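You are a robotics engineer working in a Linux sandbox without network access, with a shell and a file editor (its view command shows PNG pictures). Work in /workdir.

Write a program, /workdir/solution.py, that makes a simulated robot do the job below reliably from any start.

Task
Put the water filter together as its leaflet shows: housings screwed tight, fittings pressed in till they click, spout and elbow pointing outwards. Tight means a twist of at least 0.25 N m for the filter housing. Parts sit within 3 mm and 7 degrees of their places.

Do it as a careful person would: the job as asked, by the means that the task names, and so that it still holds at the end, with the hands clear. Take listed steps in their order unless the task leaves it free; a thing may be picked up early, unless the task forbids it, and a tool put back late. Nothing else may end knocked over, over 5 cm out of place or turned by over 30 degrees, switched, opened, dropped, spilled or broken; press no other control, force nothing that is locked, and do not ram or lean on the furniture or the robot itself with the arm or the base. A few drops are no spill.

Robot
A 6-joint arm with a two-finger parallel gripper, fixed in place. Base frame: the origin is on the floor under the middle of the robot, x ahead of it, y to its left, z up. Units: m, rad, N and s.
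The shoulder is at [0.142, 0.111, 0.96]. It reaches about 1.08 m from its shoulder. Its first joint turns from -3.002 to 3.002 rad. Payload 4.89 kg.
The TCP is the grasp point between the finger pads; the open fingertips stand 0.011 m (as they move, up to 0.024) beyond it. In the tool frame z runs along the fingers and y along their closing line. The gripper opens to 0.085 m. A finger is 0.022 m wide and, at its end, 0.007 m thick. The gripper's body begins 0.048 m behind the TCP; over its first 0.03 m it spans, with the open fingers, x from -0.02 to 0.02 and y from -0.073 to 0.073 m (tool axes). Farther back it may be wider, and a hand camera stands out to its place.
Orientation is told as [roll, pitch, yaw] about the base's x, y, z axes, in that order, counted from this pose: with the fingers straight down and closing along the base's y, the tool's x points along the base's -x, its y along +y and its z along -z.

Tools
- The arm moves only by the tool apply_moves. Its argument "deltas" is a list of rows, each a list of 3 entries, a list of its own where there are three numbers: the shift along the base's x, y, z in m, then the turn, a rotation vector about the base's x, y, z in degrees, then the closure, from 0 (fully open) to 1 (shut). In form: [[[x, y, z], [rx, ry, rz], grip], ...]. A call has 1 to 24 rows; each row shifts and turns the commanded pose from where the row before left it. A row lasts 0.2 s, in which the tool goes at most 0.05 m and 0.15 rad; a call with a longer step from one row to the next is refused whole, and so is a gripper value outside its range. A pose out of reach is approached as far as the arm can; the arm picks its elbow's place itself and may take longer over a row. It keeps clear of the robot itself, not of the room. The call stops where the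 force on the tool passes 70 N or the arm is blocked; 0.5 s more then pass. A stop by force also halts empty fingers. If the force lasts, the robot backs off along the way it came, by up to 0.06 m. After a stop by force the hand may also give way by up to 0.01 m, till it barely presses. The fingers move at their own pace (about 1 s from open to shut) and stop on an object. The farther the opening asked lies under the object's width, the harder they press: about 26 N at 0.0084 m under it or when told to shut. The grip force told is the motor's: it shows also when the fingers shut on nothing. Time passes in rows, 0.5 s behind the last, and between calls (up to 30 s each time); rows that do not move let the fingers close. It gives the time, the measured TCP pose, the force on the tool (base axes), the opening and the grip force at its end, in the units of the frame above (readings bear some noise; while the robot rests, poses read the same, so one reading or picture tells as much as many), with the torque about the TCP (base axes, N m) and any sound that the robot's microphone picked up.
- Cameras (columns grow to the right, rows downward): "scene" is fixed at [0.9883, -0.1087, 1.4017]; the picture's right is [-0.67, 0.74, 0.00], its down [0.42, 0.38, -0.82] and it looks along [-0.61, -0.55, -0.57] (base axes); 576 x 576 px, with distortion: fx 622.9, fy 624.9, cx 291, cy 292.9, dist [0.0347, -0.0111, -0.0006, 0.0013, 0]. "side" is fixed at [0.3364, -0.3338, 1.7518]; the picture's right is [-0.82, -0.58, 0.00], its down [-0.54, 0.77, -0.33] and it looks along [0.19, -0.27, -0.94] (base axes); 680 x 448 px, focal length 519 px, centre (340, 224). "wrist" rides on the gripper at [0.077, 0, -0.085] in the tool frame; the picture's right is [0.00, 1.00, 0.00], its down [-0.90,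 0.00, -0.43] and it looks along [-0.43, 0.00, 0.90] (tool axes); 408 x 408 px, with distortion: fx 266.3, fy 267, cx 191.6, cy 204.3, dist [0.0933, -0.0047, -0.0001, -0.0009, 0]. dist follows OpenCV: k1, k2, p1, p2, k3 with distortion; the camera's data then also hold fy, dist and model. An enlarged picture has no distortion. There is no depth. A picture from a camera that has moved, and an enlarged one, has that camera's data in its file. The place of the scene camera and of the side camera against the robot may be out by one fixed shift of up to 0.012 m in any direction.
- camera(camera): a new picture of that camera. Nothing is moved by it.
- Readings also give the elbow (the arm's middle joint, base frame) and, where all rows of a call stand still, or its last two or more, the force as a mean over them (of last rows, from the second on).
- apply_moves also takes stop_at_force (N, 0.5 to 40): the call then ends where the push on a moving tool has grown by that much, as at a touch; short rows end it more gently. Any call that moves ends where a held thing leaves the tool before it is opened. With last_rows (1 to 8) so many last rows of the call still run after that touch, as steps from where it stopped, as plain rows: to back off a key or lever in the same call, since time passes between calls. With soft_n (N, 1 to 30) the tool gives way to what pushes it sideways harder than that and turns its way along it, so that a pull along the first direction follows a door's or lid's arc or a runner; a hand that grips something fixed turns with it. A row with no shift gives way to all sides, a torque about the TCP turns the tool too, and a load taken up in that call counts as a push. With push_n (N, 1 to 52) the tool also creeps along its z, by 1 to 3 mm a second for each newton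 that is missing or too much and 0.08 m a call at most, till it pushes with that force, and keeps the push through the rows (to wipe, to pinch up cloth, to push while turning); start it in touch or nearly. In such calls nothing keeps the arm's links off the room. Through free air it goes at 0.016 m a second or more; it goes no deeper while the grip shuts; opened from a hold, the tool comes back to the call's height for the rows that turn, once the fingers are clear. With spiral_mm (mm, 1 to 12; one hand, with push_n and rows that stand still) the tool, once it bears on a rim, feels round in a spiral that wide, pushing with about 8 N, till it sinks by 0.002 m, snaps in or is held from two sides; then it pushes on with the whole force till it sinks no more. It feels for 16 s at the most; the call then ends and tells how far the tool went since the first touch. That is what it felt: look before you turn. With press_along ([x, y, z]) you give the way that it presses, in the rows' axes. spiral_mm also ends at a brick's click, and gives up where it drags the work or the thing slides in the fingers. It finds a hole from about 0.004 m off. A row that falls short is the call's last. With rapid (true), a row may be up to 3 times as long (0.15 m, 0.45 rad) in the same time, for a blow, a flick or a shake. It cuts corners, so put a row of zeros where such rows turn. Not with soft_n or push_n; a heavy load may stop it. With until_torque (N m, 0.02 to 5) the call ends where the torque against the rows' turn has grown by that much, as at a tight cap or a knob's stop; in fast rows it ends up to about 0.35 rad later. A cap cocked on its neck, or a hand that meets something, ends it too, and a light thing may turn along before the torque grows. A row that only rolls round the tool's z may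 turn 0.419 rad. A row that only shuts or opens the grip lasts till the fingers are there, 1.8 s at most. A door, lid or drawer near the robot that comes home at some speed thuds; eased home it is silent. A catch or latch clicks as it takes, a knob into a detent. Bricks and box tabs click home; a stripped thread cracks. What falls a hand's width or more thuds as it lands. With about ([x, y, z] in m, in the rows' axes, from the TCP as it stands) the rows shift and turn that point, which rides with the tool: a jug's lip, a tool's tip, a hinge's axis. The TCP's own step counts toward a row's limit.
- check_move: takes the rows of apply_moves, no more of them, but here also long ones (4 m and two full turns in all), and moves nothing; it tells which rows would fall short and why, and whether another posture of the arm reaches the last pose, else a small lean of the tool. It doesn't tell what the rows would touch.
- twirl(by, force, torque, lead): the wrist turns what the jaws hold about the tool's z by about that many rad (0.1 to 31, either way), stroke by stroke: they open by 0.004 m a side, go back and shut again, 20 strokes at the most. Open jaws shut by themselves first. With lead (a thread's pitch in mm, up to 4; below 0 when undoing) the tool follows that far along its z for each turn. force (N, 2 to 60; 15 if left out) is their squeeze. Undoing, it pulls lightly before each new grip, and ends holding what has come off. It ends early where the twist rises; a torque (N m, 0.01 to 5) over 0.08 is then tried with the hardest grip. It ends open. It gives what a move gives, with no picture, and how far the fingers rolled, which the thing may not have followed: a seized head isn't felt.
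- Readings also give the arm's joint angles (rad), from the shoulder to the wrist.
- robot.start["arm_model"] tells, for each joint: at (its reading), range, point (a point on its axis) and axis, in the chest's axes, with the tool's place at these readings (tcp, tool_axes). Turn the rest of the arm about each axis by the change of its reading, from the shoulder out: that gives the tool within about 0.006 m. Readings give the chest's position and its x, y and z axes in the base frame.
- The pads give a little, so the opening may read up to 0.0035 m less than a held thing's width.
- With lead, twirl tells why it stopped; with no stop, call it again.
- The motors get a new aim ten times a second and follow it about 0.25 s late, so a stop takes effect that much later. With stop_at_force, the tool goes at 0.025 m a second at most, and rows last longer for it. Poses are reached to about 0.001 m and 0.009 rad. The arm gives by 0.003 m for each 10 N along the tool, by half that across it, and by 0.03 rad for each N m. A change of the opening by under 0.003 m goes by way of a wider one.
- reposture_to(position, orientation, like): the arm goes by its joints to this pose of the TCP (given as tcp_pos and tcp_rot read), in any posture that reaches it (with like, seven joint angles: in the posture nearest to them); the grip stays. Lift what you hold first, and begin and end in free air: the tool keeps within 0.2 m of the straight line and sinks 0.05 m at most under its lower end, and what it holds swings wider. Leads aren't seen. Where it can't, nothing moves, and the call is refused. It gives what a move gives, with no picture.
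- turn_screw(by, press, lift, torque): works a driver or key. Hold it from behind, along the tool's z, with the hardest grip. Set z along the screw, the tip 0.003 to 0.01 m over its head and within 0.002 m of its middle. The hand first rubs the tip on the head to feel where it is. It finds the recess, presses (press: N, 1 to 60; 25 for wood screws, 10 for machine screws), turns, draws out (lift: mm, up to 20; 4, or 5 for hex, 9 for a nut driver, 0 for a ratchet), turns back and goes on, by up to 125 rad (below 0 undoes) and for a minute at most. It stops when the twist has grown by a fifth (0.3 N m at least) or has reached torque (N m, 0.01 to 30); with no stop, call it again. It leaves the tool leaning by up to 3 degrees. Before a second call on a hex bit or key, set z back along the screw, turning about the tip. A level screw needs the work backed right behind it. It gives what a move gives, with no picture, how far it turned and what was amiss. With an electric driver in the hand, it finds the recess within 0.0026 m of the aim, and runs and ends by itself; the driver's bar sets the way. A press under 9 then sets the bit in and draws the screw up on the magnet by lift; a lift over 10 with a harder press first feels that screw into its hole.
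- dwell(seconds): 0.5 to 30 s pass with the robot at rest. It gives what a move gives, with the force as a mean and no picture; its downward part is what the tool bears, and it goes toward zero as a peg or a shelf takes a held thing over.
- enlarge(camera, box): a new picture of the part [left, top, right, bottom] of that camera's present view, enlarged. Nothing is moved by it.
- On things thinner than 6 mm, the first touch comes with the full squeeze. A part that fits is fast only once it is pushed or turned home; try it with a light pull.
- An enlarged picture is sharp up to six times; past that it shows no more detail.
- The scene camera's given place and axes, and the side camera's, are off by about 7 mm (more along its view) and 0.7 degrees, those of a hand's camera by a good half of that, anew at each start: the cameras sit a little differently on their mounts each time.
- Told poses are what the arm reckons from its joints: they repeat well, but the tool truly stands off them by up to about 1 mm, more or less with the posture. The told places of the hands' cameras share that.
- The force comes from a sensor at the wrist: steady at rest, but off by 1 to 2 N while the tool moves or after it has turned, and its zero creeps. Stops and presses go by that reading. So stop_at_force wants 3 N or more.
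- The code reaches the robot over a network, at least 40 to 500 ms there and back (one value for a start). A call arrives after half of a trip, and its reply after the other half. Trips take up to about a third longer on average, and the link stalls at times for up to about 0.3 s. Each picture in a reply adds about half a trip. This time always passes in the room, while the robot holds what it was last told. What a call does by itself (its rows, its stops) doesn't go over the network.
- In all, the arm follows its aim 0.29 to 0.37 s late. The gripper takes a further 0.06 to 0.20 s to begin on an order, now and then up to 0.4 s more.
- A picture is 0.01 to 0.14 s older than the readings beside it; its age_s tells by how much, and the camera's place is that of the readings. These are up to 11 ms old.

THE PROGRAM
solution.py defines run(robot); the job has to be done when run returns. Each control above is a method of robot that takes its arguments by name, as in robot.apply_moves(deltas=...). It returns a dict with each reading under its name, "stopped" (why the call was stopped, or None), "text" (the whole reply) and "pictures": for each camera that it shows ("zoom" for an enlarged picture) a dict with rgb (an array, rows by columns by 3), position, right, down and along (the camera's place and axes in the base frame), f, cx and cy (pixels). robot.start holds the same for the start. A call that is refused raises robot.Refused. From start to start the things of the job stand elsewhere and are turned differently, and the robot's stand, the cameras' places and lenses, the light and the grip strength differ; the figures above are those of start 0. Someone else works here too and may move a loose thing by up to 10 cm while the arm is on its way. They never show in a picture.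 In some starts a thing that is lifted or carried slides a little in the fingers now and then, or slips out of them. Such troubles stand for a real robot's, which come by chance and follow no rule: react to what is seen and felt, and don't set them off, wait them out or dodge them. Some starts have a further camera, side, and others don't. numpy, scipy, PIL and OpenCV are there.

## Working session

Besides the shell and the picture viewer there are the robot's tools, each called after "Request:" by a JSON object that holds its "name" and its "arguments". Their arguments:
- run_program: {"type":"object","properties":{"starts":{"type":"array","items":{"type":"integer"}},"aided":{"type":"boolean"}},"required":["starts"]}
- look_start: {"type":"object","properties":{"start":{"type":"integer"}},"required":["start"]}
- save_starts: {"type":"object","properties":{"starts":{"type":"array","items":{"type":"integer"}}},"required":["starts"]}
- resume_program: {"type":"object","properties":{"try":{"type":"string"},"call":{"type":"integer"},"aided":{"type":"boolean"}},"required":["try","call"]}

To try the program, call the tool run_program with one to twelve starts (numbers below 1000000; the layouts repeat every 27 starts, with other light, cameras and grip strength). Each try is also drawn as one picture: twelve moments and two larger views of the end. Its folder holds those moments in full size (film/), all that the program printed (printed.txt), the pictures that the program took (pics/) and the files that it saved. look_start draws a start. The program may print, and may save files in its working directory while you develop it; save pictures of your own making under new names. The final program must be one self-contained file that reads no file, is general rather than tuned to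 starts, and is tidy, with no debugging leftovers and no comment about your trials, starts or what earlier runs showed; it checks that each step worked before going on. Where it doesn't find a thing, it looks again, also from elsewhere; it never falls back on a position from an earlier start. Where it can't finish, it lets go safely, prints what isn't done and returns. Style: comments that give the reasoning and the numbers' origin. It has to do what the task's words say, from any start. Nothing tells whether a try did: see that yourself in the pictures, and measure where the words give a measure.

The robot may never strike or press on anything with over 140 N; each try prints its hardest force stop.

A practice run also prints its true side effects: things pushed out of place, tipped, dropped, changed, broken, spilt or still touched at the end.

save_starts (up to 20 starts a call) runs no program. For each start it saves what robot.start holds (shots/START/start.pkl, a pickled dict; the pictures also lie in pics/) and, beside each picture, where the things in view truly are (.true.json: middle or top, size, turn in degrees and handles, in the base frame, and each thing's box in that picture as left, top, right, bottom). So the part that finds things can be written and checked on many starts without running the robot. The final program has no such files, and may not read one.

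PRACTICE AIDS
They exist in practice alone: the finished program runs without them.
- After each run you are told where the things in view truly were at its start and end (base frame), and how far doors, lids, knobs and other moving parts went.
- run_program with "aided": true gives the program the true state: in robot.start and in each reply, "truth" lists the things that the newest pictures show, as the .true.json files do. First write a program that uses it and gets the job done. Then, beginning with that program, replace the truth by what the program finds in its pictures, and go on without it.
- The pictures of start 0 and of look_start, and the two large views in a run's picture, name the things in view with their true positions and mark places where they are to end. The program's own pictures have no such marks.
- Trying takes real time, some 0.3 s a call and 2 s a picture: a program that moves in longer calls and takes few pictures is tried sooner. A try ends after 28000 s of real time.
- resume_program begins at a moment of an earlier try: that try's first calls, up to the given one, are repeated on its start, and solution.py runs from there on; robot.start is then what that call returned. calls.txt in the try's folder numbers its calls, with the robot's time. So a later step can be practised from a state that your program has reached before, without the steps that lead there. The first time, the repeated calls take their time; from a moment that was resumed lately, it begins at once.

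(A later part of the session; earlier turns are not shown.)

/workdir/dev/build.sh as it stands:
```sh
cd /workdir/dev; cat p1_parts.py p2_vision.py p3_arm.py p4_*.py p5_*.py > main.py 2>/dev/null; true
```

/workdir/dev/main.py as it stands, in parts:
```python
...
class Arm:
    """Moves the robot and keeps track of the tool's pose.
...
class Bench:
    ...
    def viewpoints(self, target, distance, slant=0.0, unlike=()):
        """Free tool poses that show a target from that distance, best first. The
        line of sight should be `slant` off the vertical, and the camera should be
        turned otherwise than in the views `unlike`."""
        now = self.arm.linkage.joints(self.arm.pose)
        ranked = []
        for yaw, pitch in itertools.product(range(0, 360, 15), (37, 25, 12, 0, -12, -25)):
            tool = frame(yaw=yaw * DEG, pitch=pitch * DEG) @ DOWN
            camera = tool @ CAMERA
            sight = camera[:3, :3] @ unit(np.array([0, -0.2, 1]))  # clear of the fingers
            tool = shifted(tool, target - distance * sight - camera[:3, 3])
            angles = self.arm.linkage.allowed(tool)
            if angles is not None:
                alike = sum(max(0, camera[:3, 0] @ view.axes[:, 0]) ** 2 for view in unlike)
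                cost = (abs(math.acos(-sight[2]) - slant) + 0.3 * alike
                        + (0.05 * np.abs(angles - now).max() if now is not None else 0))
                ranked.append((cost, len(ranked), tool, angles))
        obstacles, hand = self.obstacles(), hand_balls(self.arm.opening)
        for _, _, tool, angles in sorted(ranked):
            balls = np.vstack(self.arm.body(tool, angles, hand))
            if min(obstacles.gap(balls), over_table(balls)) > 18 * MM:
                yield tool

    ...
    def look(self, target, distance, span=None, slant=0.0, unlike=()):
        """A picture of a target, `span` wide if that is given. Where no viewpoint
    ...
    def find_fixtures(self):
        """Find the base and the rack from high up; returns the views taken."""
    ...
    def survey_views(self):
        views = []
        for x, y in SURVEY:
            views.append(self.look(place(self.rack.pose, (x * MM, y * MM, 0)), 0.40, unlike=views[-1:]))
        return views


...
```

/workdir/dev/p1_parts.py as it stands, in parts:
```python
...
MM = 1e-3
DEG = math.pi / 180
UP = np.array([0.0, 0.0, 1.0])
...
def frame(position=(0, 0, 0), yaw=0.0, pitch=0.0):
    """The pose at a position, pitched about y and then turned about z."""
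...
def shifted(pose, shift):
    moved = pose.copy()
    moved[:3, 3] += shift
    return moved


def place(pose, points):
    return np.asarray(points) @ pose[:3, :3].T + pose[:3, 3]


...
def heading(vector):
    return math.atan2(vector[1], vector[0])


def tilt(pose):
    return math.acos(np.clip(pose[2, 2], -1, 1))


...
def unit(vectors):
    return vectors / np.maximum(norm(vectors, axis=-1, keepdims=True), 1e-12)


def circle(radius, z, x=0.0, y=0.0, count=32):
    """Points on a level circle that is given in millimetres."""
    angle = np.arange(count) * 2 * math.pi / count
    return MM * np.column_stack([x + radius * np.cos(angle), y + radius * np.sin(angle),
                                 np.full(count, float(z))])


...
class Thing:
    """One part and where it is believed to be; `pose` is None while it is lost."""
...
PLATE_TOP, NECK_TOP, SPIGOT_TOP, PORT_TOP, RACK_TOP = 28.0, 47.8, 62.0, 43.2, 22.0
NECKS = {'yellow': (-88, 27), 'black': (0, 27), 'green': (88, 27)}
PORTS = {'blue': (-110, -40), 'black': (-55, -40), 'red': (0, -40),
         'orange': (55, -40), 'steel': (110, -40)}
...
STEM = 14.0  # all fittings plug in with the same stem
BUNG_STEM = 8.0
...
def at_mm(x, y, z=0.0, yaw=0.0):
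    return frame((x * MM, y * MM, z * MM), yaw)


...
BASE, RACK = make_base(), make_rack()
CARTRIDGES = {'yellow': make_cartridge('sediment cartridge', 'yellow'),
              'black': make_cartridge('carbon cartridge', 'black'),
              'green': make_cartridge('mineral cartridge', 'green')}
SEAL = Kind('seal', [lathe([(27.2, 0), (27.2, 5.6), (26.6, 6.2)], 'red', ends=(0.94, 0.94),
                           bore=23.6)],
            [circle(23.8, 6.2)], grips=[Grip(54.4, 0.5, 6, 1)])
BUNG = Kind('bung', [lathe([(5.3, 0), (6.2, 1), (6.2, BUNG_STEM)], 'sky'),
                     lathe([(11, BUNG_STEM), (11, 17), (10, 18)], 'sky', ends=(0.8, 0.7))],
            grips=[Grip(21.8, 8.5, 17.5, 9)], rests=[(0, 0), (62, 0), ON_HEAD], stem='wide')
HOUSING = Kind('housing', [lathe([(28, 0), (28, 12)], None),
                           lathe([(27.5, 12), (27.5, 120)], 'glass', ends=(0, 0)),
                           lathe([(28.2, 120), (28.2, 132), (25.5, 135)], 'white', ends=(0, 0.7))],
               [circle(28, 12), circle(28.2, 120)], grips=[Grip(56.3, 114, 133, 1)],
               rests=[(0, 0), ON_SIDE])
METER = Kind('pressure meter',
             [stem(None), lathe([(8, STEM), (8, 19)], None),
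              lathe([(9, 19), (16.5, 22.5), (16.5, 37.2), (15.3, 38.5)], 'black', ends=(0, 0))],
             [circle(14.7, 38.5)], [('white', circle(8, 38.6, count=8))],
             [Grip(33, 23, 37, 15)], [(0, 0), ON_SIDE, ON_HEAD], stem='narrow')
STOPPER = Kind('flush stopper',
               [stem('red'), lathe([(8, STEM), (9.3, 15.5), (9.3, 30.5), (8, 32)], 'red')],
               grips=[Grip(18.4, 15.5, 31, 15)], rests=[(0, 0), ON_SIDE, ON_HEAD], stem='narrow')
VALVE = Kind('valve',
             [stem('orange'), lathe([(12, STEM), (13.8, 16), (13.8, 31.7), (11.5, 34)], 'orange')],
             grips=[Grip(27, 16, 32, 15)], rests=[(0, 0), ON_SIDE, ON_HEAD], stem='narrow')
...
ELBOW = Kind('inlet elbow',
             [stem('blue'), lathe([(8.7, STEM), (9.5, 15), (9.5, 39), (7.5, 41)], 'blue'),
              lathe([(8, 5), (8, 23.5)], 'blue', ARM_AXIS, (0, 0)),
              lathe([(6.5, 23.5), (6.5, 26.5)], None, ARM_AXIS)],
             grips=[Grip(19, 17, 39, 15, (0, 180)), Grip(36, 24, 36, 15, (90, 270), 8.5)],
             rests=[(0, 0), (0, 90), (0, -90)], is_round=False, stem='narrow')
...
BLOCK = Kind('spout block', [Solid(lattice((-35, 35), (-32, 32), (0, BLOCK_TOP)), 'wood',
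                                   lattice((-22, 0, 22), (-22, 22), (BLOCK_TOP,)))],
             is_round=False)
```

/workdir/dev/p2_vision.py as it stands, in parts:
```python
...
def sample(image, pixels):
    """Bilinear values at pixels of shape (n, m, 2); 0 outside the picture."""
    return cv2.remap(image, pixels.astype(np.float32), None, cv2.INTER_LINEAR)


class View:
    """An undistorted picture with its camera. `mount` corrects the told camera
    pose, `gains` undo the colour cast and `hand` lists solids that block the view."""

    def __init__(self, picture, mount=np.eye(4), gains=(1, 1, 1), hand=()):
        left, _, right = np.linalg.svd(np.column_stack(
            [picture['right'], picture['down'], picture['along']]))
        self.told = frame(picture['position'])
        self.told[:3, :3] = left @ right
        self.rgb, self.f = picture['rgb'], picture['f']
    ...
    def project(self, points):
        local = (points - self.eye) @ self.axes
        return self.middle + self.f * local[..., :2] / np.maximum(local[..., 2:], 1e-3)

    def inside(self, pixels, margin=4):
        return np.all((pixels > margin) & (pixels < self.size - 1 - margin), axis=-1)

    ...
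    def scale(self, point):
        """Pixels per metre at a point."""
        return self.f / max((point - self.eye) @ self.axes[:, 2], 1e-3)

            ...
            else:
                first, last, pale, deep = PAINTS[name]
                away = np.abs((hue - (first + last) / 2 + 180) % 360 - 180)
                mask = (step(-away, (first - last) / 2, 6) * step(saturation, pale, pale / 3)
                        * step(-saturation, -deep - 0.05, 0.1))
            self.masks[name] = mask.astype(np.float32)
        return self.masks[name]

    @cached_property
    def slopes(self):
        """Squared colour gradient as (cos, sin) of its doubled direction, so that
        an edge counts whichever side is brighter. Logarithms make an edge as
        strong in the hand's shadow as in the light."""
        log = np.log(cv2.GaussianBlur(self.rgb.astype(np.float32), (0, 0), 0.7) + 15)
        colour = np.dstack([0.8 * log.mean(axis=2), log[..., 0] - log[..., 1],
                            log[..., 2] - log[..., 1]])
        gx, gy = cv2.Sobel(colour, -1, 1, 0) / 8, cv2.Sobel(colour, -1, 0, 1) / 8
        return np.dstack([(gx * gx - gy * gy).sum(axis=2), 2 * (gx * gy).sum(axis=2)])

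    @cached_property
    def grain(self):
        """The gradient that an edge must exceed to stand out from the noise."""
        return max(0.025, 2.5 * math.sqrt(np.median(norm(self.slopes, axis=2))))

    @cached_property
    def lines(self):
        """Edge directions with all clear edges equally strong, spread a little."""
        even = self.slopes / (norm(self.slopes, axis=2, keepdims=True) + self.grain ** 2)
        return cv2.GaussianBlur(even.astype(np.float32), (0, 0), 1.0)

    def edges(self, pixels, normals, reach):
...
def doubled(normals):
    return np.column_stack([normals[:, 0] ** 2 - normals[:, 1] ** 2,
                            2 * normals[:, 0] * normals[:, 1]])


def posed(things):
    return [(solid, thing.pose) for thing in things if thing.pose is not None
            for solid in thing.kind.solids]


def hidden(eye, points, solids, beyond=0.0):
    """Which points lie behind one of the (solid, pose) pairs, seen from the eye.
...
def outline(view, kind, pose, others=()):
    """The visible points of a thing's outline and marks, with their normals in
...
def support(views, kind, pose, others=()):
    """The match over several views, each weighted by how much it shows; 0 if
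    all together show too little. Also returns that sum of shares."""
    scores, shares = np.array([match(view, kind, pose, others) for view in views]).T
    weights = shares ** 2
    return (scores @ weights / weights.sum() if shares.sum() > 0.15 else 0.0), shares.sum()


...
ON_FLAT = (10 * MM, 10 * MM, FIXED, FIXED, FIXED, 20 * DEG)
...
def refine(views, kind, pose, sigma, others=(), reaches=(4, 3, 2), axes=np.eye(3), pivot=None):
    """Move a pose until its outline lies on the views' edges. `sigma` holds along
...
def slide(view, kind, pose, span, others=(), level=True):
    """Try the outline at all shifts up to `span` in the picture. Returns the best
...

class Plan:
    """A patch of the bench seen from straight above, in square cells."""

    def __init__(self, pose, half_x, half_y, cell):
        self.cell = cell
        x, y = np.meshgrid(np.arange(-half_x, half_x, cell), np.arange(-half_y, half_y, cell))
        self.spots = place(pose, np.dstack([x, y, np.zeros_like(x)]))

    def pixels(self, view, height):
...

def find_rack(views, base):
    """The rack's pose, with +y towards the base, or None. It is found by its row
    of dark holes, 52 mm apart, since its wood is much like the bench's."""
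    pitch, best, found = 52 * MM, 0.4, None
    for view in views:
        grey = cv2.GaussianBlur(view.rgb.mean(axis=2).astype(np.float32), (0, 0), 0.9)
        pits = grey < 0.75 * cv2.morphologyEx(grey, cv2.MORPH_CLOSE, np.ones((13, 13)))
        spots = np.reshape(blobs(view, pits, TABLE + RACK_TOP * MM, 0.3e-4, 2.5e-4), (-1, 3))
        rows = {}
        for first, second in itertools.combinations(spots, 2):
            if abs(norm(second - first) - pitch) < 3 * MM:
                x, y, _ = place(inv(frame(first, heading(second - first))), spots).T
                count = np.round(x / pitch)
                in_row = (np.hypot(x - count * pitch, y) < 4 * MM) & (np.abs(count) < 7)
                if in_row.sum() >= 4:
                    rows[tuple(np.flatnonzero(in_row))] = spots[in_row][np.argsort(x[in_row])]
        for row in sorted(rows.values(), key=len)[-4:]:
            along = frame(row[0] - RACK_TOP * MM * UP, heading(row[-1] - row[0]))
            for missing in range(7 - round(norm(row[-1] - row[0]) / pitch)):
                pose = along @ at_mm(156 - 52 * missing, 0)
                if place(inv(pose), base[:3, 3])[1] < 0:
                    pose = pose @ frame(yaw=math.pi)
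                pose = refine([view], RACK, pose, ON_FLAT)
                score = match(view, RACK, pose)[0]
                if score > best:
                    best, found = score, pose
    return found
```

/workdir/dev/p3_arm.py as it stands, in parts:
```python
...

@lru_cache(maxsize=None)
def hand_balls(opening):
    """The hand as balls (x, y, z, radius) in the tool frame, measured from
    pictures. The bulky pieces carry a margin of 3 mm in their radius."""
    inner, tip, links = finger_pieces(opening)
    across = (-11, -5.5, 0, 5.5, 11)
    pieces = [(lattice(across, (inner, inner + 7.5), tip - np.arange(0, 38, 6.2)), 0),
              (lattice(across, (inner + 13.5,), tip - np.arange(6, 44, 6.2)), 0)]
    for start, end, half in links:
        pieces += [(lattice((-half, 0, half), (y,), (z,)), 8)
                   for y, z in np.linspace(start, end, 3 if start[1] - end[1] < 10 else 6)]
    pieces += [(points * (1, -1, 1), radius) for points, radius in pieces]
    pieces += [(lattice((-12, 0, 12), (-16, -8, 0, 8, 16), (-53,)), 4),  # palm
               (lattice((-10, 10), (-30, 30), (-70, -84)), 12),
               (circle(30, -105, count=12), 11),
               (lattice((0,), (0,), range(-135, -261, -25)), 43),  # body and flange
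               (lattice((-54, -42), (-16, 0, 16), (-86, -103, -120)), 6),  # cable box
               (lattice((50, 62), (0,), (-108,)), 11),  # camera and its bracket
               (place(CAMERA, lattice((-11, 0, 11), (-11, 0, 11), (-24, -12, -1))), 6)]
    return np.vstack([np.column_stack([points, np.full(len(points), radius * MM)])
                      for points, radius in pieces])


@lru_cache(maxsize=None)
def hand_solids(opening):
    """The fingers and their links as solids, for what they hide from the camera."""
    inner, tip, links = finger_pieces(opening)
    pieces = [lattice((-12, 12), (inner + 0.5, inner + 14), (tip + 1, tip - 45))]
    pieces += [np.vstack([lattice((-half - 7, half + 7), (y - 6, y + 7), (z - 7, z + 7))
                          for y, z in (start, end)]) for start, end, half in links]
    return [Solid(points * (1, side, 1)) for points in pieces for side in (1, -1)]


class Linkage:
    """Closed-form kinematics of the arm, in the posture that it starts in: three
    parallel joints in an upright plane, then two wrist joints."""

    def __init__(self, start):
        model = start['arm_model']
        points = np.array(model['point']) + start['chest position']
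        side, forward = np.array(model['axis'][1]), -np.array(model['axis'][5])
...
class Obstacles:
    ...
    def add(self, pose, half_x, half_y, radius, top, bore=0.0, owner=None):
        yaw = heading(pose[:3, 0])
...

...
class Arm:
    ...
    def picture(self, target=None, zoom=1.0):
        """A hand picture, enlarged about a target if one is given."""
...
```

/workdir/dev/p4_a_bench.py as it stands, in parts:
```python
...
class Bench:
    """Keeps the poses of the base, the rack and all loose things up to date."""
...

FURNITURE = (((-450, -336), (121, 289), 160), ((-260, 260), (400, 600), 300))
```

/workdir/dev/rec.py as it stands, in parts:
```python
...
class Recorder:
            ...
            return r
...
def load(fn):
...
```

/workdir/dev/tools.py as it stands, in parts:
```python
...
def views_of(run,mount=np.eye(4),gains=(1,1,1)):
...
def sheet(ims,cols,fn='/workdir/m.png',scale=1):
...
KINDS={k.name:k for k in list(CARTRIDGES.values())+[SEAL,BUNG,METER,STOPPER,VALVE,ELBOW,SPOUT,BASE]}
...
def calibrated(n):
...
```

View /workdir/m.png

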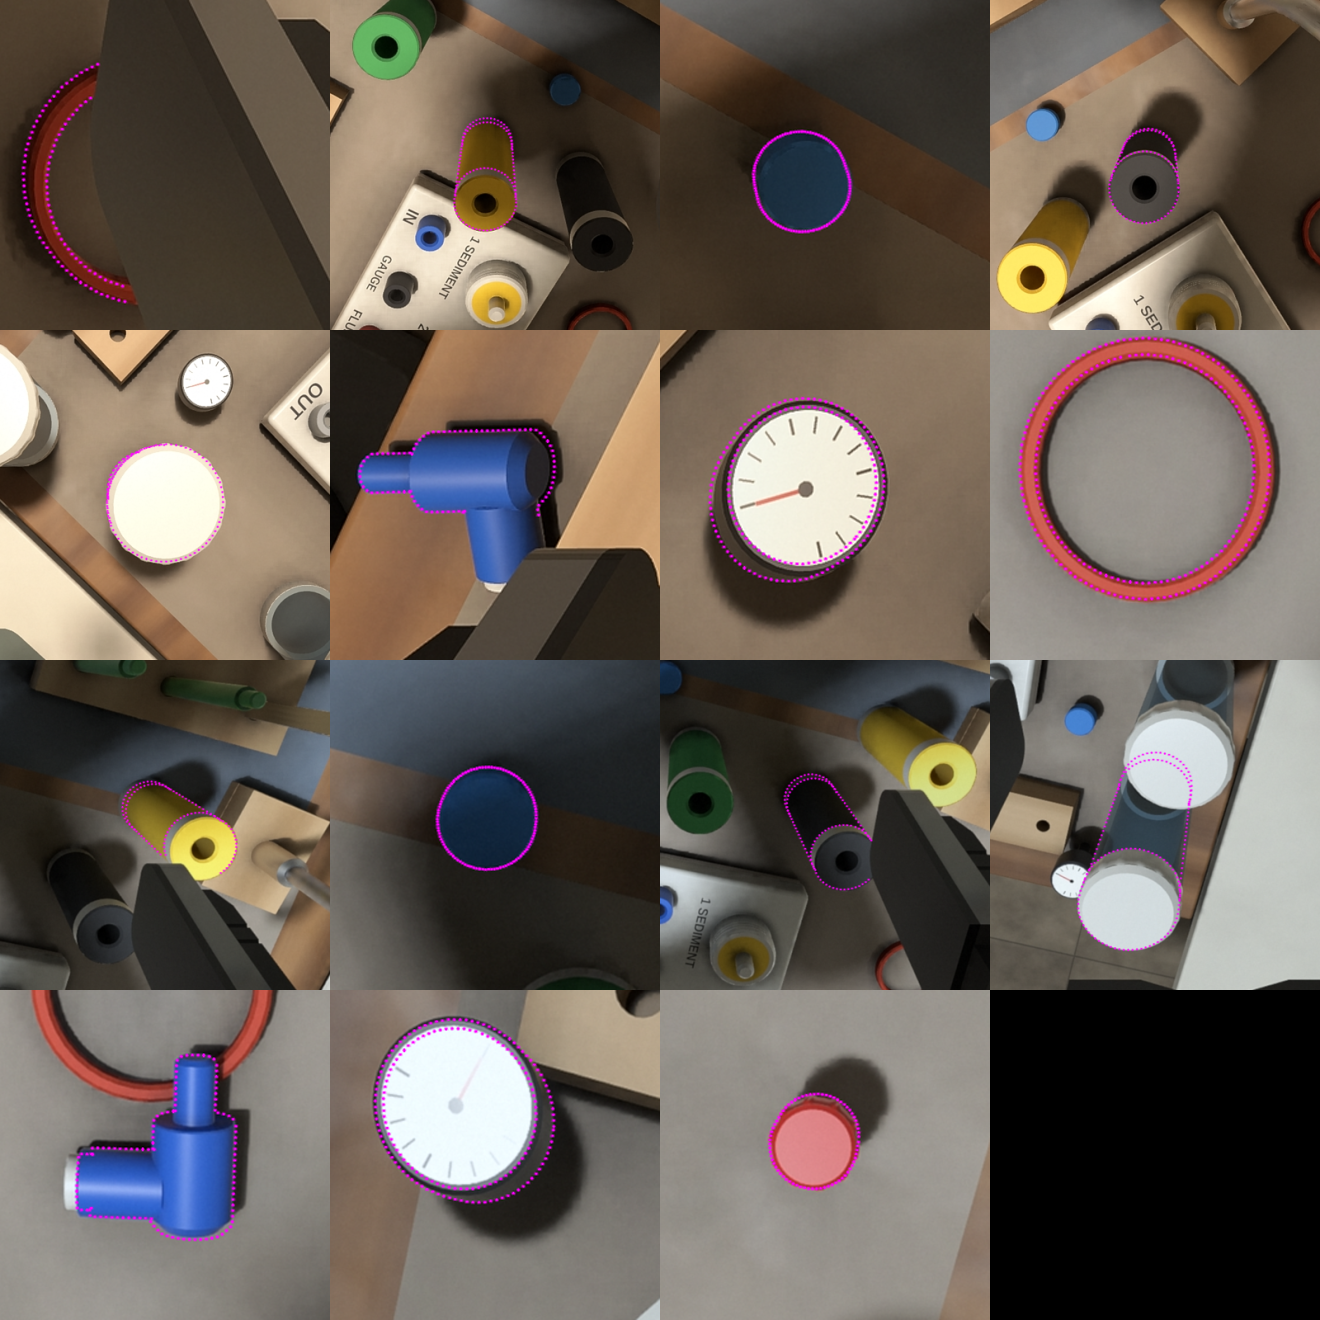

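```bash
cd /workdir && python3 - <<'EOF'
s=open('dev/p2_vision.py').read()
i=s.index('class Plan:'); j=s.index('def find_rack(')
s=s[:i]+'''@lru_cache(maxsize=None)
def stencil(kind, rest):
    """A resting thing from above: the height at which most of its edges lie, the
    points and normals of those edges, and (paint, points) pairs."""
    above = View({'rgb': np.zeros((1200, 1200, 3), np.uint8), 'f': 4000, 'cx': 600, 'cy': 600,
                  'position': 1.5 * UP, 'right': (1, 0, 0), 'down': (0, -1, 0), 'along': -UP})
    pose = kind.rests[rest]
    points, normals, _ = outline(above, kind, pose)
    height = np.quantile(points[:, 2], 0.6, method='nearest')
    level = np.abs(points[:, 2] - height) < 10 * MM
    dabs = {}
    for paint, skin in kind.dabs:
        skin = place(pose, skin)
        shows = ~hidden(above.eye, skin, posed([Thing(kind, pose)])) & (skin[:, 2] > height - 10 * MM)
        dabs.setdefault(paint, []).extend(skin[shows])
    return (height, points[level], normals[level] * (1, -1),
            [(paint, np.array(skin)) for paint, skin in dabs.items() if skin])


class Plan:
    """Several views merged into one from straight above, for a first search.
    Only what lies at the height asked for agrees between the views."""

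    def __init__(self, views, pose, half_x, half_y, cell=2 * MM):
        self.views, self.pose, self.cell = views, pose, cell
        x, y = np.meshgrid(np.arange(-half_x, half_x, cell), np.arange(-half_y, half_y, cell))
        self.spots = place(pose, np.dstack([x, y, np.zeros_like(x)]))

    def layers(self, height):
        """For each view, where the cells at that height appear and how much each
        counts: not at all behind the fingers, and less when seen aslant."""
        points = self.spots + height * UP
        for view in self.views:
            pixels = view.project(points).astype(np.float32)
            steep = unit(view.eye - points)[..., 2].astype(np.float32)
            yield view, pixels, sample(view.free, pixels) * steep ** 8

    def merge(self, height, paints):
        """Edge directions (as in View.lines) and paint agreements at a height."""
        lines, agreements, weights = 0.0, 0.0, 1e-3
        for view, pixels, weight in self.layers(height):
            shrink = max(0.5, 0.4 * self.cell * view.scale(self.pose[:3, 3]))
            slopes = colour_slopes(sample(cv2.GaussianBlur(view.rgb, (0, 0), shrink), pixels))
            even = slopes / (norm(slopes, axis=2, keepdims=True) + view.grain ** 2)
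            lines = lines + weight[..., None] * even
            agreements = agreements + weight * np.array([sample(view.paint(paint), pixels) for paint in paints])
            weights = weights + weight
        return cv2.GaussianBlur(lines / weights[..., None], (0, 0), 0.6), agreements / weights

    def correlate(self, field, points, values):
        """For each cell, the mean of `values` times the field at `points` about it."""
        cells = np.round(points[:, :2] / self.cell).astype(int)
        reach = np.abs(cells).max()
        kernel = np.zeros((2 * reach + 1,) * 2, np.float32)
        np.add.at(kernel, (cells[:, 1] + reach, cells[:, 0] + reach), values / len(points))
        return cv2.filter2D(np.ascontiguousarray(field, np.float32), -1, kernel, borderType=cv2.BORDER_CONSTANT)

    def seeds(self, kind, rest, count):
        """The likeliest poses of a thing in one of its rests."""
        height, points, normals, dabs = stencil(kind, rest)
        lines, agreements = self.merge(height, [paint for paint, _ in dabs])
        upright = kind.is_round and abs(kind.rests[rest][2, 2]) > 0.99
        steps = 1 if upright else int(np.clip(kind.radius / (1.5 * MM), 18, 48))
        best, yaws = np.zeros(lines.shape[:2], np.float32), np.zeros(lines.shape[:2])
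        for yaw in np.arange(steps) * 2 * math.pi / steps:
            turn = frame(yaw=yaw)
            ways = doubled(normals @ turn[:2, :2].T)
            edges = sum(self.correlate(lines[..., k], place(turn, points), ways[:, k]) for k in (0, 1))
            paint = np.mean([self.correlate(agreement, place(turn, skin), 1.0)
                             for agreement, (_, skin) in zip(agreements, dabs)], axis=0)
            scores = (np.maximum(edges, 0) + 0.1) * (paint + 0.1)
            yaws[scores > best] = yaw
            best = np.maximum(best, scores)
        found, least = [], max(0.06, 0.25 * best.max())
        while len(found) < count and best.max() > least:
            row, column = np.unravel_index(np.argmax(best), best.shape)
            yaw = heading(self.pose[:3, 0]) + yaws[row, column]
            found.append(frame(self.spots[row, column], yaw) @ kind.rests[rest])
            cv2.circle(best, (int(column), int(row)), int(0.6 * kind.radius / self.cell), 0, -1)
        return found


'''+s[j:]
old=s[s.index("    @cached_property\n    def slopes"):s.index("    @cached_property\n    def grain")]
s=s.replace(old,'''    @cached_property
    def free(self):
        """1 where the hand does not block the picture."""
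        mask = np.zeros(self.rgb.shape[:2], np.float32)
        mask[3:-3, 3:-3] = 1
        for solid, pose in self.hand:
            hull = cv2.convexHull(self.project(place(pose, solid.points)).astype(np.int32))
            cv2.fillConvexPoly(mask, hull, 0)
        return mask

    @cached_property
    def slopes(self):
        return colour_slopes(cv2.GaussianBlur(self.rgb.astype(np.float32), (0, 0), 0.7))

''')
s=s.replace('''class View:
''','''def colour_slopes(rgb):
    """Squared colour gradient as (cos, sin) of its doubled direction, so that an
    edge counts whichever side is brighter. Logarithms make an edge as strong in
    the hand's shadow as in the light."""
    log = np.log(rgb.astype(np.float32) + 15)
    colour = np.dstack([0.8 * log.mean(axis=2), log[..., 0] - log[..., 1], log[..., 2] - log[..., 1]])
    gx, gy = cv2.Sobel(colour, -1, 1, 0) / 8, cv2.Sobel(colour, -1, 0, 1) / 8
    return np.dstack([(gx * gx - gy * gy).sum(axis=2), 2 * (gx * gy).sum(axis=2)])


class View:
''',1)
open('dev/p2_vision.py','w').write(s)
EOF
sh dev/build.sh; cat > dev/t_seeds.py <<'EOF'
import sys; sys.path.insert(0,'/workdir/dev')
from tools import *
for n in map(int,sys.argv[1:]):
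    V,base,T=calibrated(n); W=[v for v in V if v.f<300]
    rack=find_rack(W[:2],base); t0=time.time()
    plan=Plan(W,rack@at_mm(-60,170),.48,.29)
    out=[]
    for k in list(CARTRIDGES.values())+[HOUSING,SEAL,BUNG,METER,STOPPER,ELBOW]:
        S=[plan.seeds(k,r,8) for r in range(len(k.rests))]
        for t in T:
            if KINDS[t['name']] is k:
                res=[]
                for s in S:
                    d=[norm((place(p,k.centre)-t['centre'])[:2]) for p in s]
                    res.append('%d:%.0f'%(np.argmin(d),min(d)*1e3) if d and min(d)<.015 else '-')
                out.append(k.name.split()[-1][:4]+('*' if t['tilt']>10 else '')+' '+'/'.join(res))
    print(n,round(time.time()-t0,1),'; '.join(out))
    B=plan.seeds(BLOCK,0,4); print('   block',[np.round(place(inv(rack),p[:3,3])[:2]*1e3) for p in B],'valve',[np.round(place(inv(rack),p[:3,3])[:2]*1e3) for p in plan.seeds(VALVE,0,3)])
EOF
python3 dev/t_seeds.py 0 1 2 3 5 6 & python3 dev/t_seeds.py 8 9 10 11 14 15 > /tmp/b; wait; cat /tmp/b
```

```text
0 10.0 cart 0:2/-; cart 1:1/-; cart 0:1/-; hous 1:2/-; hous 2:1/-; hous 0:1/-; seal 2:3; seal 1:1; seal 0:2; bung 1:1/1:3/1:1; bung* 2:3/2:2/2:1; bung 0:2/0:1/0:2; mete 0:1/-/-; stop 0:1/3:2/1:3; elbo* 4:7/1:9/0:1
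   block [array([-216.,  332.]), array([-512.,  192.]), array([-366.,  156.]), array([252., 434.])] valve [array([-50.,  62.]), array([-122.,  210.]), array([412., 220.])]
1 9.2 cart 0:0/-; cart 0:1/-; cart 0:1/0:7; hous 0:1/-; hous 1:1/5:12; hous 2:1/-; seal 2:2; seal 1:1; seal 0:2; bung 2:2/2:2/2:1; bung 0:2/0:2/0:2; bung 1:2/1:1/1:2; mete 0:1/-/-; stop 0:2/2:4/1:6; elbo* 1:7/0:9/0:3
   block [array([-258.,  310.]), array([-368.,  260.]), array([-406.,  154.]), array([-364.,  156.])] valve [array([168., -44.]), array([272.,  14.]), array([ 46., 130.])]
2 9.3 cart 1:1/-; cart 0:2/-; cart 0:1/0:1; hous 1:2/1:6; hous 0:1/-; hous 2:3/-; seal 2:2; seal 1:2; seal 0:2; bung 0:1/1:1/1:2; bung 1:3/0:4/3:3; bung 2:2/2:2/2:2; mete 0:2/-/3:9; stop 1:1/6:7/1:6; elbo* 4:12/2:7/0:3
   block [array([-234.,  330.]), array([-364.,  154.]), array([254., 434.]), array([252., 390.])] valve [array([-96.,  50.]), array([ 58., 120.]), array([416., 222.])]
3 9.0 cart 0:1/-; cart 0:4/-; cart 0:2/1:2; hous 2:2/-; hous 1:0/-; hous 0:2/-; seal 2:1; seal 1:2; seal 0:1; bung 2:1/2:1/2:1; bung 0:2/0:3/0:2; bung 1:2/1:3/1:3; mete 0:1/-/-; stop 1:2/5:4/1:1; elbo* 1:2/2:5/0:1
   block [array([-200.,  340.]), array([254., 436.]), array([-366.,  266.]), array([-362.,  162.])] valve [array([238.,   8.]), array([-48., 174.]), array([-454.,  -40.])]
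5 8.7 cart 0:2/2:7; cart 0:1/-; cart 0:3/-; hous 1:2/-; hous 2:2/-; hous 0:2/-; seal 1:2; seal 2:2; seal 0:1; bung 1:3/6:4/2:3; bung* 2:4/2:1/1:1; bung 0:1/0:1/0:3; mete 0:2/-/-; stop 1:2/7:3/1:0; elbo* 1:8/2:7/0:3
   block [array([-190.,  332.]), array([-368.,  256.]), array([-406.,  258.]), array([248., 436.])] valve [array([-230.,   80.]), array([-380.,  -50.]), array([-394.,  -48.])]
6 8.9 cart 2:2/0:7; cart 0:2/4:2; cart 0:1/-; hous 1:2/-; hous 0:2/-; hous 2:1/-; seal 2:1; seal 0:1; seal 1:2; bung 0:1/0:2/0:3; bung 2:4/7:5/4:6; bung 1:3/1:3/1:3; mete 0:2/-/-; stop 2:2/6:3/1:2; elbo* 5:6/1:8/0:2
   block [array([-208.,  312.]), array([-368.,  258.]), array([-392.,  390.]), array([-364.,  154.])] valve [array([-222.,  224.]), array([ 16., 124.])]
8 10.5 cart 0:0/0:12; cart 0:1/-; cart 0:1/0:6; hous 1:1/-; hous 2:2/-; hous 0:1/-; seal 2:1; seal 1:2; seal 0:2; bung 1:1/2:1/2:2; bung 0:1/0:3/1:1; bung 2:2/1:2/0:3; mete 0:1/-/-; stop* 2:7/0:1/1:7; elbo* 4:7/2:9/0:1
   block [array([-170.,  262.]), array([-398.,  132.]), array([-356.,  138.]), array([-364.,  242.])] valve [array([190., 194.]), array([-78., 188.])]
9 9.2 cart 0:2/-; cart 0:1/-; cart 0:2/-; hous 0:1/6:9; hous 2:1/-; hous 1:2/-; seal 2:1; seal 1:0; seal 0:2; bung 2:2/2:2/2:3; bung 0:2/1:1/1:1; bung 1:3/0:2/0:2; mete 0:0/-/-; stop 1:0/6:4/1:0; elbo* 5:7/0:8/0:2
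   block [array([-194.,  334.]), array([248., -96.]), array([-366.,  254.]), array([-410.,  258.])] valve [array([-234.,   60.]), array([ 38., 118.]), array([412., 224.])]
10 9.2 cart 0:1/-; cart 1:1/-; cart 0:2/-; hous 0:1/-; hous 1:1/-; hous 2:0/-; seal 0:1; seal 2:0; seal 1:1; bung 1:0/2:3/2:2; bung 0:2/0:2/0:1; bung* 2:2/1:1/1:1; mete 0:1/-/-; stop 1:1/4:6/1:1; elbo* 2:5/1:4/0:1
   block [array([-268.,  308.]), array([-364.,  156.]), array([-392.,  392.]), array([-406.,  152.])] valve [array([166., 230.])]
11 9.0 cart 0:1/-; cart 0:2/-; cart 0:1/-; hous 0:2/6:9; hous 1:2/-; hous 2:1/-; seal 2:1; seal 1:2; seal 0:1; bung 0:2/2:2/2:2; bung 2:2/0:2/0:3; bung 1:1/1:3/1:3; mete 0:0/-/-; stop 1:1/7:3/1:1; elbo* 1:2/1:7/0:3
   block [array([-368.,  258.]), array([254., 434.]), array([-218.,  302.]), array([-366.,  156.])] valve [array([58., 68.]), array([ 70., 144.]), array([412., 222.])]
14 8.9 cart 1:2/1:4; cart 2:1/-; cart 0:2/3:3; hous 1:1/-; hous 2:1/-; hous 0:1/-; seal 1:1; seal 2:1; seal 0:1; bung 2:1/2:2/2:1; bung 1:1/1:1/1:2; bung 0:1/0:1/0:1; mete 3:1/-/-; stop 2:4/4:2/1:3; elbo* 0:9/2:6/0:2
   block [array([-212.,  334.]), array([258., 388.]), array([260., 434.]), array([-366.,  156.])] valve [array([ 60., 284.]), array([-54., -46.]), array([214., 386.])]
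15 9.1 cart 1:2/-; cart 1:1/-; cart 0:3/-; hous 0:2/-; hous 1:3/-; hous 2:2/-; seal 2:3; seal 1:4; seal 0:3; bung 1:1/1:2/2:1; bung 0:3/0:2/0:0; bung* 2:4/2:2/1:1; mete 0:1/-/-; stop 0:1/2:1/1:4; elbo* 4:7/2:6/0:3
   block [array([-222.,  350.]), array([-366.,  156.]), array([248., 436.]), array([-366.,  258.])] valve [array([-110.,   44.]), array([ 78., 122.]), array([412., 222.])]
```

```bash
cd /workdir && python3 - <<'EOF'
s=open('dev/p4_a_bench.py').read()
s=s.replace('''

FURNITURE =''','''
    def socket(self, kind, x):
        """The pose of a fitting or bung that sits in the rack's hole at x."""
        return self.rack.pose @ at_mm(x, 0, RACK_TOP - (BUNG_STEM if kind is BUNG else STEM))

    def lodgings(self, kind, pose):
        """What a thing that seems to rest at this pose on the bench may truly rest
        on: the bench, the rack or one of its holes, or the base's plate."""
        middle = place(pose, kind.centre)
        for fixture, half_x, half_y, top in ((self.rack, 177, 22, RACK_TOP), (self.base, 135, 68, PLATE_TOP)):
            x, y, _ = place(inv(fixture.pose), middle) / MM
            outside = max(abs(x) - half_x, abs(y) - half_y)
            if outside > 4:
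                continue
            found = [pose] if outside > -4 else []
            if fixture is self.base and any(math.hypot(x - u, y - v) < radius for sites, radius in
                                            ((NECKS, 24), (PORTS, 13)) for u, v in sites.values()):
                return found
            found.append(shifted(pose, top * MM * UP))
            if fixture is self.rack and kind.stem and tilt(pose) < 0.1:
                hole = self.socket(kind, np.clip(52 * round(x / 52), -156, 156))
                found.append(frame(hole[:3, 3], heading(pose[:3, 0])))
            return found
        return [pose]

    def cover(self, spot, without=()):
        """The solids that may hide something at a spot."""
        near = [thing for thing in self.things if thing.pose is not None and thing not in without
                and norm((thing.centre - spot)[:2]) < 0.15]
        return posed(near + [self.rack, self.base])

    def weigh(self, views, kind, seed, without=(), sigma=ON_FLAT):
        """The support for a thing near a seed pose, and its fitted pose."""
        others = self.cover(seed[:3, 3], without)
        shares = [outline(view, kind, seed, others)[2] * view.scale(seed[:3, 3]) ** 0.3
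                  if view.inside(view.project(place(seed, kind.centre)), -20) else 0 for view in views]
        chosen = [views[index] for index in np.argsort(shares)[::-1][:4] if shares[index] > 0.4 * max(shares)]
        if not chosen:
            return 0.0, seed
        pose = slide(chosen[0], kind, seed, 4 * MM, others)[1]
        pose = refine(chosen, kind, pose, sigma, others)
        return support(chosen, kind, pose, others)[0], pose

    def candidates(self, plan, kind, count, without=()):
        """(support, pose) of the likeliest things of a kind in a plan, best first."""
        found = [self.weigh(plan.views, kind, pose, without)
                 for rest in range(len(kind.rests)) for seed in plan.seeds(kind, rest, count)
                 for pose in self.lodgings(kind, seed)]
        return sorted(found, key=lambda entry: -entry[0])


FURNITURE =''')
open('dev/p4_a_bench.py','w').write(s)
EOF
sh dev/build.sh; cat > dev/t_cand.py <<'EOF'
import sys; sys.path.insert(0,'/workdir/dev')
from tools import *
for n in map(int,sys.argv[1:]):
    V,base,T=calibrated(n); W=[v for v in V if v.f<300]
    b=Bench(None); b.base.pose=base; rack=b.rack.pose=refine(W,RACK,find_rack(W[:2],base),ON_FLAT); t0=time.time()
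    plan=Plan(W,rack@at_mm(-60,170),.48,.29)
    out=[]
    for k in list(CARTRIDGES.values())+[HOUSING,SEAL,BUNG,METER,STOPPER,ELBOW,VALVE,BLOCK]:
        tr=[t for t in T if KINDS[t['name']] is k]
        C=b.candidates(plan,k,3+max(1,len(tr)))
        def ok(p,t): return norm((place(p,k.centre)-t['centre']))<.005 and abs(tilt(p)/DEG-t['tilt'])<20
        def near(p,t): return norm((place(p,k.centre)-t['centre'])[:2])<.02
        if tr:
            good=['%.0f'%(100*max([s for s,p in C if ok(p,t)],default=0))+('(%.0f)'%(100*w) if (w:=max([s for s,p in C if near(p,t) and not ok(p,t)],default=0))>max([s for s,p in C if ok(p,t)],default=0) else '') for t in tr]
            bad=max([s for s,p in C if not any(near(p,t) for t in tr)],default=0)
        else:
            good=['%.0f'%(100*C[0][0])]; bad=max([s for s,p in C if norm(p[:2,3]-C[0][1][:2,3])>.03],default=0)
        out.append(k.name.split()[0 if 'cartr' in k.name else -1][:4]+' '+','.join(good)+'|%.0f'%(100*bad))
    print(n,round(time.time()-t0),'s',' '.join(out))
EOF
export OMP_NUM_THREADS=1 OPENBLAS_NUM_THREADS=1; python3 dev/t_cand.py 0 1 2 3 5 6 & python3 dev/t_cand.py 8 9 10 11 14 15 > /tmp/b; wait; cat /tmp/b
```

```text
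0 13 s sedi 71|22 carb 70|41 mine 77|21 hous 50,59,54|19 seal 60,65,75|0 bung 73,62(66),66|0 mete 65|44 stop 58|33 elbo 70|33 valv 70|44 bloc 52|45
1 12 s sedi 69|17 carb 74|24 mine 76|17 hous 55,52,60|24 seal 59,57,57|0 bung 55,65,67|0 mete 67|47 stop 75|41 elbo 56|17 valv 47|25 bloc 44|44
2 12 s sedi 59|18 carb 66|33 mine 68|23 hous 54,63,45|22 seal 47,60,59|0 bung 66,60(66),49|0 mete 58|43 stop 0(53)|37 elbo 64|23 valv 37|24 bloc 40|34
3 12 s sedi 55|14 carb 52|29 mine 54|14 hous 42,39,42|30 seal 52,48,52|0 bung 45(46),52,40(41)|0 mete 53|31 stop 45|35 elbo 41|18 valv 35|31 bloc 42|38
5 12 s sedi 53|10 carb 56|30 mine 50|11 hous 42,51,38|16 seal 45,31,59|0 bung 42,39,58|0 mete 54|46 stop 41|39 elbo 53|24 valv 48|37 bloc 38|37
6 12 s sedi 69|13 carb 79|36 mine 78|14 hous 63,64,63|24 seal 63,70,59|0 bung 50(59),0(51),58|0 mete 59|39 stop 48|37 elbo 71|29 valv 59|0 bloc 48|45
8 13 s sedi 80|16 carb 77|37 mine 78|22 hous 59,57,56|21 seal 70,69,61|0 bung 79,76,65|0 mete 74|46 stop 69|46 elbo 68|30 valv 68|0 bloc 46|40
9 12 s sedi 67|17 carb 70|38 mine 77|17 hous 46,55,50|15 seal 61,63,59|0 bung 66,69,70(73)|0 mete 67|42 stop 63|38 elbo 55|26 valv 58|26 bloc 49|37
10 12 s sedi 65|13 carb 64|32 mine 68|17 hous 49,55,55|28 seal 59,48,52|0 bung 54,66,46(57)|0 mete 60|32 stop 60|37 elbo 55|6 valv 65|0 bloc 43|40
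11 12 s sedi 61|17 carb 74|22 mine 73|18 hous 58,58,63|25 seal 55,64,66|0 bung 70,76,73|0 mete 64|45 stop 66|41 elbo 70|0 valv 51|40 bloc 49|43
14 12 s sedi 41|17 carb 57|29 mine 65|16 hous 53,57,55|35 seal 59,39,52|0 bung 49,61,64|0 mete 37|42 stop 64|39 elbo 62|13 valv 46|20 bloc 43|42
15 12 s sedi 62|14 carb 69|40 mine 73|23 hous 59,59,62|16 seal 58,72,69|0 bung 72,67,73|0 mete 67|45 stop 74|37 elbo 56|17 valv 52|17 bloc 43|33
```

```bash
cd /workdir && cat > solution.py <<'EOF'
import sys,time; sys.path.insert(0,'/workdir/dev')
from main import *
from rec import Recorder
import os,pickle
def run(robot):
    r=Recorder(robot); arm=Arm(r); b=Bench(arm)
    v=b.find_fixtures(); v+=b.survey_views()
    n=int(os.getcwd().split('start')[-1])
    extra={8:[(-170,262),(190,194)],6:[(-208,312),(-222,224)]}[n]
    R=lambda x,y,z:place(b.rack.pose,np.array([x,y,z])*MM)
    T={}
    for t in robot.start['truth']: T.setdefault(t['name'],np.array(t['centre']))
    L=[(T['sediment cartridge'],.14,'cart',2),(T['cartridge bung'],.05,'bung',2),(T['filter housing'],.18,'housing',3),(T['pressure meter'],.05,'meter',2),(T['flush stopper'],.05,'stopper',2),(T['inlet elbow'],.05,'elbow',3),(T['housing seal'],.05,'seal',2),
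       (R(*extra[1],17),.05,'valve',2),(R(*extra[0],105),.27,'spout',4),(R(*extra[0],40),.12,'block',3),(R(-390,205,70),.3,'pegs',2),(R(0,450,130),.6,'leaflet',2),(T['filter base'],.33,'base',3),(R(-104,0,20),.17,'rack',2)]
    names=[]
    for c,span,name,count in L:
        seen=[]
        for _ in range(count):
            try: seen.append(b.look(c,.45,span,slant=55*DEG,unlike=seen)); names.append((name,c))
            except Trouble as e: print(name,e)
    pickle.dump(names,open('names.pkl','wb'))
EOF
sed -i 's/(37, 25, 12, 0, -12, -25)/(37, 25, 12, 0, -12, -25, -37)/' dev/p4_a_bench.py; sh dev/build.sh
```

```text
(no output)
```

Request:
{"name": "run_program", "arguments": {"starts": [6,8], "aided": true}}

```text
start 6: the program ran to its end; ended at 165 s after 82 calls; force stops 0; side effects: none; picture: runs/011_start6/film.png
truly, at the start (base frame, m): filter base middle [0.486, -0.603, 0.771], turned -179.0 degrees; housing seal middle [0.491, -0.751, 0.743], turned -113.0 degrees; sediment cartridge middle [0.526, -0.497, 0.789], turned -94.0 degrees; cartridge bung middle [0.502, -0.383, 0.749], turned 31.0 degrees; housing seal middle [0.398, -0.743, 0.743], turned 140.0 degrees; carbon cartridge middle [0.772, -0.776, 0.789], turned -39.0 degrees; cartridge bung middle [0.627, -0.438, 0.761], turned -102.0 degrees; housing seal middle [0.258, -0.77, 0.743], turned -60.0 degrees; mineral cartridge middle [0.752, -0.517, 0.789], turned 120.0 degrees; cartridge bung middle [0.361, -0.407, 0.749], turned -77.0 degrees; filter housing middle [0.28, -0.558, 0.809], turned 179.0 degrees; filter housing middle [0.218, -0.65, 0.809], turned 163.0 degrees; filter housing middle [0.173, -0.466, 0.809], turned -160.0 degrees; inlet elbow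 middle [0.688, -0.479, 0.749], turned 124.0 degrees; pressure meter middle [0.303, -0.684, 0.76], turned -33.0 degrees; flush stopper middle [0.297, -0.504, 0.756], turned -169.0 degrees
truly, at the end (base frame, m): filter base middle [0.486, -0.603, 0.771], turned -179.0 degrees; housing seal middle [0.491, -0.751, 0.743], turned -113.0 degrees; sediment cartridge middle [0.526, -0.497, 0.789], turned -94.0 degrees; cartridge bung middle [0.502, -0.383, 0.749], turned 31.0 degrees; housing seal middle [0.398, -0.743, 0.743], turned 140.0 degrees; carbon cartridge middle [0.772, -0.776, 0.789], turned -39.0 degrees; cartridge bung middle [0.627, -0.438, 0.761], turned -102.0 degrees; housing seal middle [0.258, -0.77, 0.743], turned -60.0 degrees; mineral cartridge middle [0.752, -0.517, 0.789], turned 120.0 degrees; cartridge bung middle [0.361, -0.407, 0.749], turned -77.0 degrees; filter housing middle [0.28, -0.558, 0.809], turned 179.0 degrees; filter housing middle [0.218, -0.65, 0.809], turned 163.0 degrees; filter housing middle [0.173, -0.466, 0.809], turned -160.0 degrees; inlet elbow middle [0.688, -0.479, 0.749], turned 124.0 degrees; pressure meter middle [0.303, -0.684, 0.76], turned -33.0 degrees; flush stopper middle [0.297, -0.504, 0.756], turned -169.0 degrees
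housing out of reach
housing out of reach

start 8: the program ran to its end; ended at 149 s after 76 calls; force stops 0; side effects: none; picture: runs/011_start8/film.png
truly, at the start (base frame, m): filter base middle [0.547, 0.476, 0.771], turned 91.0 degrees; housing seal middle [0.535, 0.671, 0.743], turned 52.0 degrees; sediment cartridge middle [0.653, 0.466, 0.789], turned -87.0 degrees; cartridge bung middle [0.468, 0.709, 0.749], turned -47.0 degrees; housing seal middle [0.695, 0.384, 0.743], turned -136.0 degrees; carbon cartridge middle [0.666, 0.719, 0.789], turned -161.0 degrees; cartridge bung middle [0.431, 0.338, 0.749], turned 133.0 degrees; housing seal middle [0.719, 0.292, 0.743], turned 100.0 degrees; mineral cartridge middle [0.385, 0.733, 0.789], turned 32.0 degrees; cartridge bung middle [0.332, 0.295, 0.749], turned -139.0 degrees; filter housing middle [0.459, 0.2, 0.809], turned -124.0 degrees; filter housing middle [0.564, 0.162, 0.809], turned -137.0 degrees; filter housing middle [0.785, 0.21, 0.809], turned 174.0 degrees; inlet elbow middle [0.498, 0.305, 0.749], turned -156.0 degrees; pressure meter middle [0.331, 0.398, 0.76], turned 102.0 degrees; flush stopper middle [0.444, 0.26, 0.749], turned -112.0 degrees
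truly, at the end (base frame, m): filter base middle [0.547, 0.476, 0.771], turned 91.0 degrees; housing seal middle [0.535, 0.671, 0.743], turned 52.0 degrees; sediment cartridge middle [0.653, 0.466, 0.789], turned -87.0 degrees; cartridge bung middle [0.468, 0.709, 0.749], turned -47.0 degrees; housing seal middle [0.695, 0.384, 0.743], turned -136.0 degrees; carbon cartridge middle [0.666, 0.719, 0.789], turned -161.0 degrees; cartridge bung middle [0.431, 0.338, 0.749], turned 133.0 degrees; housing seal middle [0.719, 0.292, 0.743], turned 100.0 degrees; mineral cartridge middle [0.385, 0.733, 0.789], turned 32.0 degrees; cartridge bung middle [0.332, 0.295, 0.749], turned -139.0 degrees; filter housing middle [0.459, 0.2, 0.809], turned -124.0 degrees; filter housing middle [0.564, 0.162, 0.809], turned -137.0 degrees; filter housing middle [0.785, 0.21, 0.809], turned 174.0 degrees; inlet elbow middle [0.498, 0.305, 0.749], turned -156.0 degrees; pressure meter middle [0.331, 0.398, 0.76], turned 102.0 degrees; flush stopper middle [0.444, 0.26, 0.749], turned -112.0 degrees
housing out of reach
meter out of reach
meter out of reach
stopper out of reach
stopper out of reach
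elbow out of reach
elbow out of reach
elbow out of reach
rack out of reach
```

```bash
cd /workdir && python3 - <<'EOF'
import sys; sys.path.insert(0,'/workdir/dev')
from tools import *
for n in (6,8):
    for name,k,r in load(f'/workdir/runs/011_start{n}/replies.pkl'):
        for l in r.get('text','').split('\n'):
            if 'out of reach' in l or 'leant' in l: print(n,r['joint angles'],r['tcp_pos'],l[50:150])
cal=pickle.load(open('/workdir/dev/cal010.pkl','rb'))
V=views_of('011_start6',cal[6][0],cal[6][1]); N=pickle.load(open('/workdir/runs/011_start6/names.pkl','rb')); print([x[0] for x in N],len(V))
Z=V[-len(N):]
sel=[0,2,4,5,7,9,10,11,12,14,16,17,18,19,20,21,23,25,27,32]
sheet([Z[i].rgb for i in sel if i<len(Z)],5,scale=.72)
EOF
```

```text
6 [-1.944, 0.504, 0.0, 1.042, 1.122, 1.127, -2.374] [0.0633, -0.6442, 1.101] w 2 (row 2: the arm would meet the robot's body; short by 0.02 m and 0.087 rad)
6 [-1.944, 0.506, 0.0, 1.04, 1.121, 1.129, -2.374] [0.0633, -0.6443, 1.1008] w 1 (row 1: the arm would meet the robot's body; short by 0.031 m and 0.122 rad)
8 [0.822, -0.293, 0.0, 2.023, 1.799, 2.047, 0.456] [0.3013, 0.293, 1.0978] w 1 (row 1: the arm would meet the robot's body; short by 0.017 m and 0.14 rad)
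8 [0.826, -0.295, 0.0, 2.023, 1.798, 2.047, 0.461] [0.3, 0.2937, 1.0976] w 1 (row 1: the arm would meet the robot's body; short by 0.045 m and 0.105 rad)
8 [0.826, -0.295, 0.0, 2.023, 1.798, 2.047, 0.461] [0.3001, 0.2937, 1.0976] w 1 (row 1: the arm would meet the robot's body; short by 0.046 m and 0.105 rad)
8 [0.826, -0.295, 0.0, 2.023, 1.798, 2.047, 0.461] [0.3001, 0.2937, 1.0976] w 1 (row 1: the arm would meet the robot's body; short by 0.026 m and 0.105 rad)
8 [0.826, -0.295, 0.0, 2.023, 1.798, 2.047, 0.461] [0.3001, 0.2937, 1.0976] w 1 (row 1: the arm would meet the robot's body; short by 0.026 m and 0.105 rad)
8 [0.826, -0.295, 0.0, 2.023, 1.798, 2.047, 0.461] [0.3001, 0.2937, 1.0976] w 1 (row 1: the arm would meet the robot's body; short by 0.022 m and 0.105 rad)
8 [0.826, -0.295, 0.0, 2.023, 1.798, 2.047, 0.461] [0.3001, 0.2937, 1.0976] w 1 (row 1: the arm would meet the robot's body; short by 0.022 m and 0.105 rad)
8 [0.826, -0.295, 0.0, 2.023, 1.798, 2.047, 0.461] [0.3001, 0.2937, 1.0976] w 1 (row 1: the arm would meet the robot's body; short by 0.022 m and 0.105 rad)
8 [0.908, -0.284, 0.0, 2.396, 2.716, 1.658, 0.168] [0.2389, 0.4128, 1.0243] w 12 (row 12: the arm would meet the robot's body; short by 0.014 m and 0.07 rad)
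['cart', 'cart', 'bung', 'bung', 'housing', 'meter', 'meter', 'stopper', 'stopper', 'elbow', 'elbow', 'elbow', 'seal', 'seal', 'valve', 'valve', 'spout', 'spout', 'spout', 'spout', 'block', 'block', 'block', 'pegs', 'pegs', 'leaflet', 'leaflet', 'base', 'base', 'base', 'rack', 'rack'] 40
```

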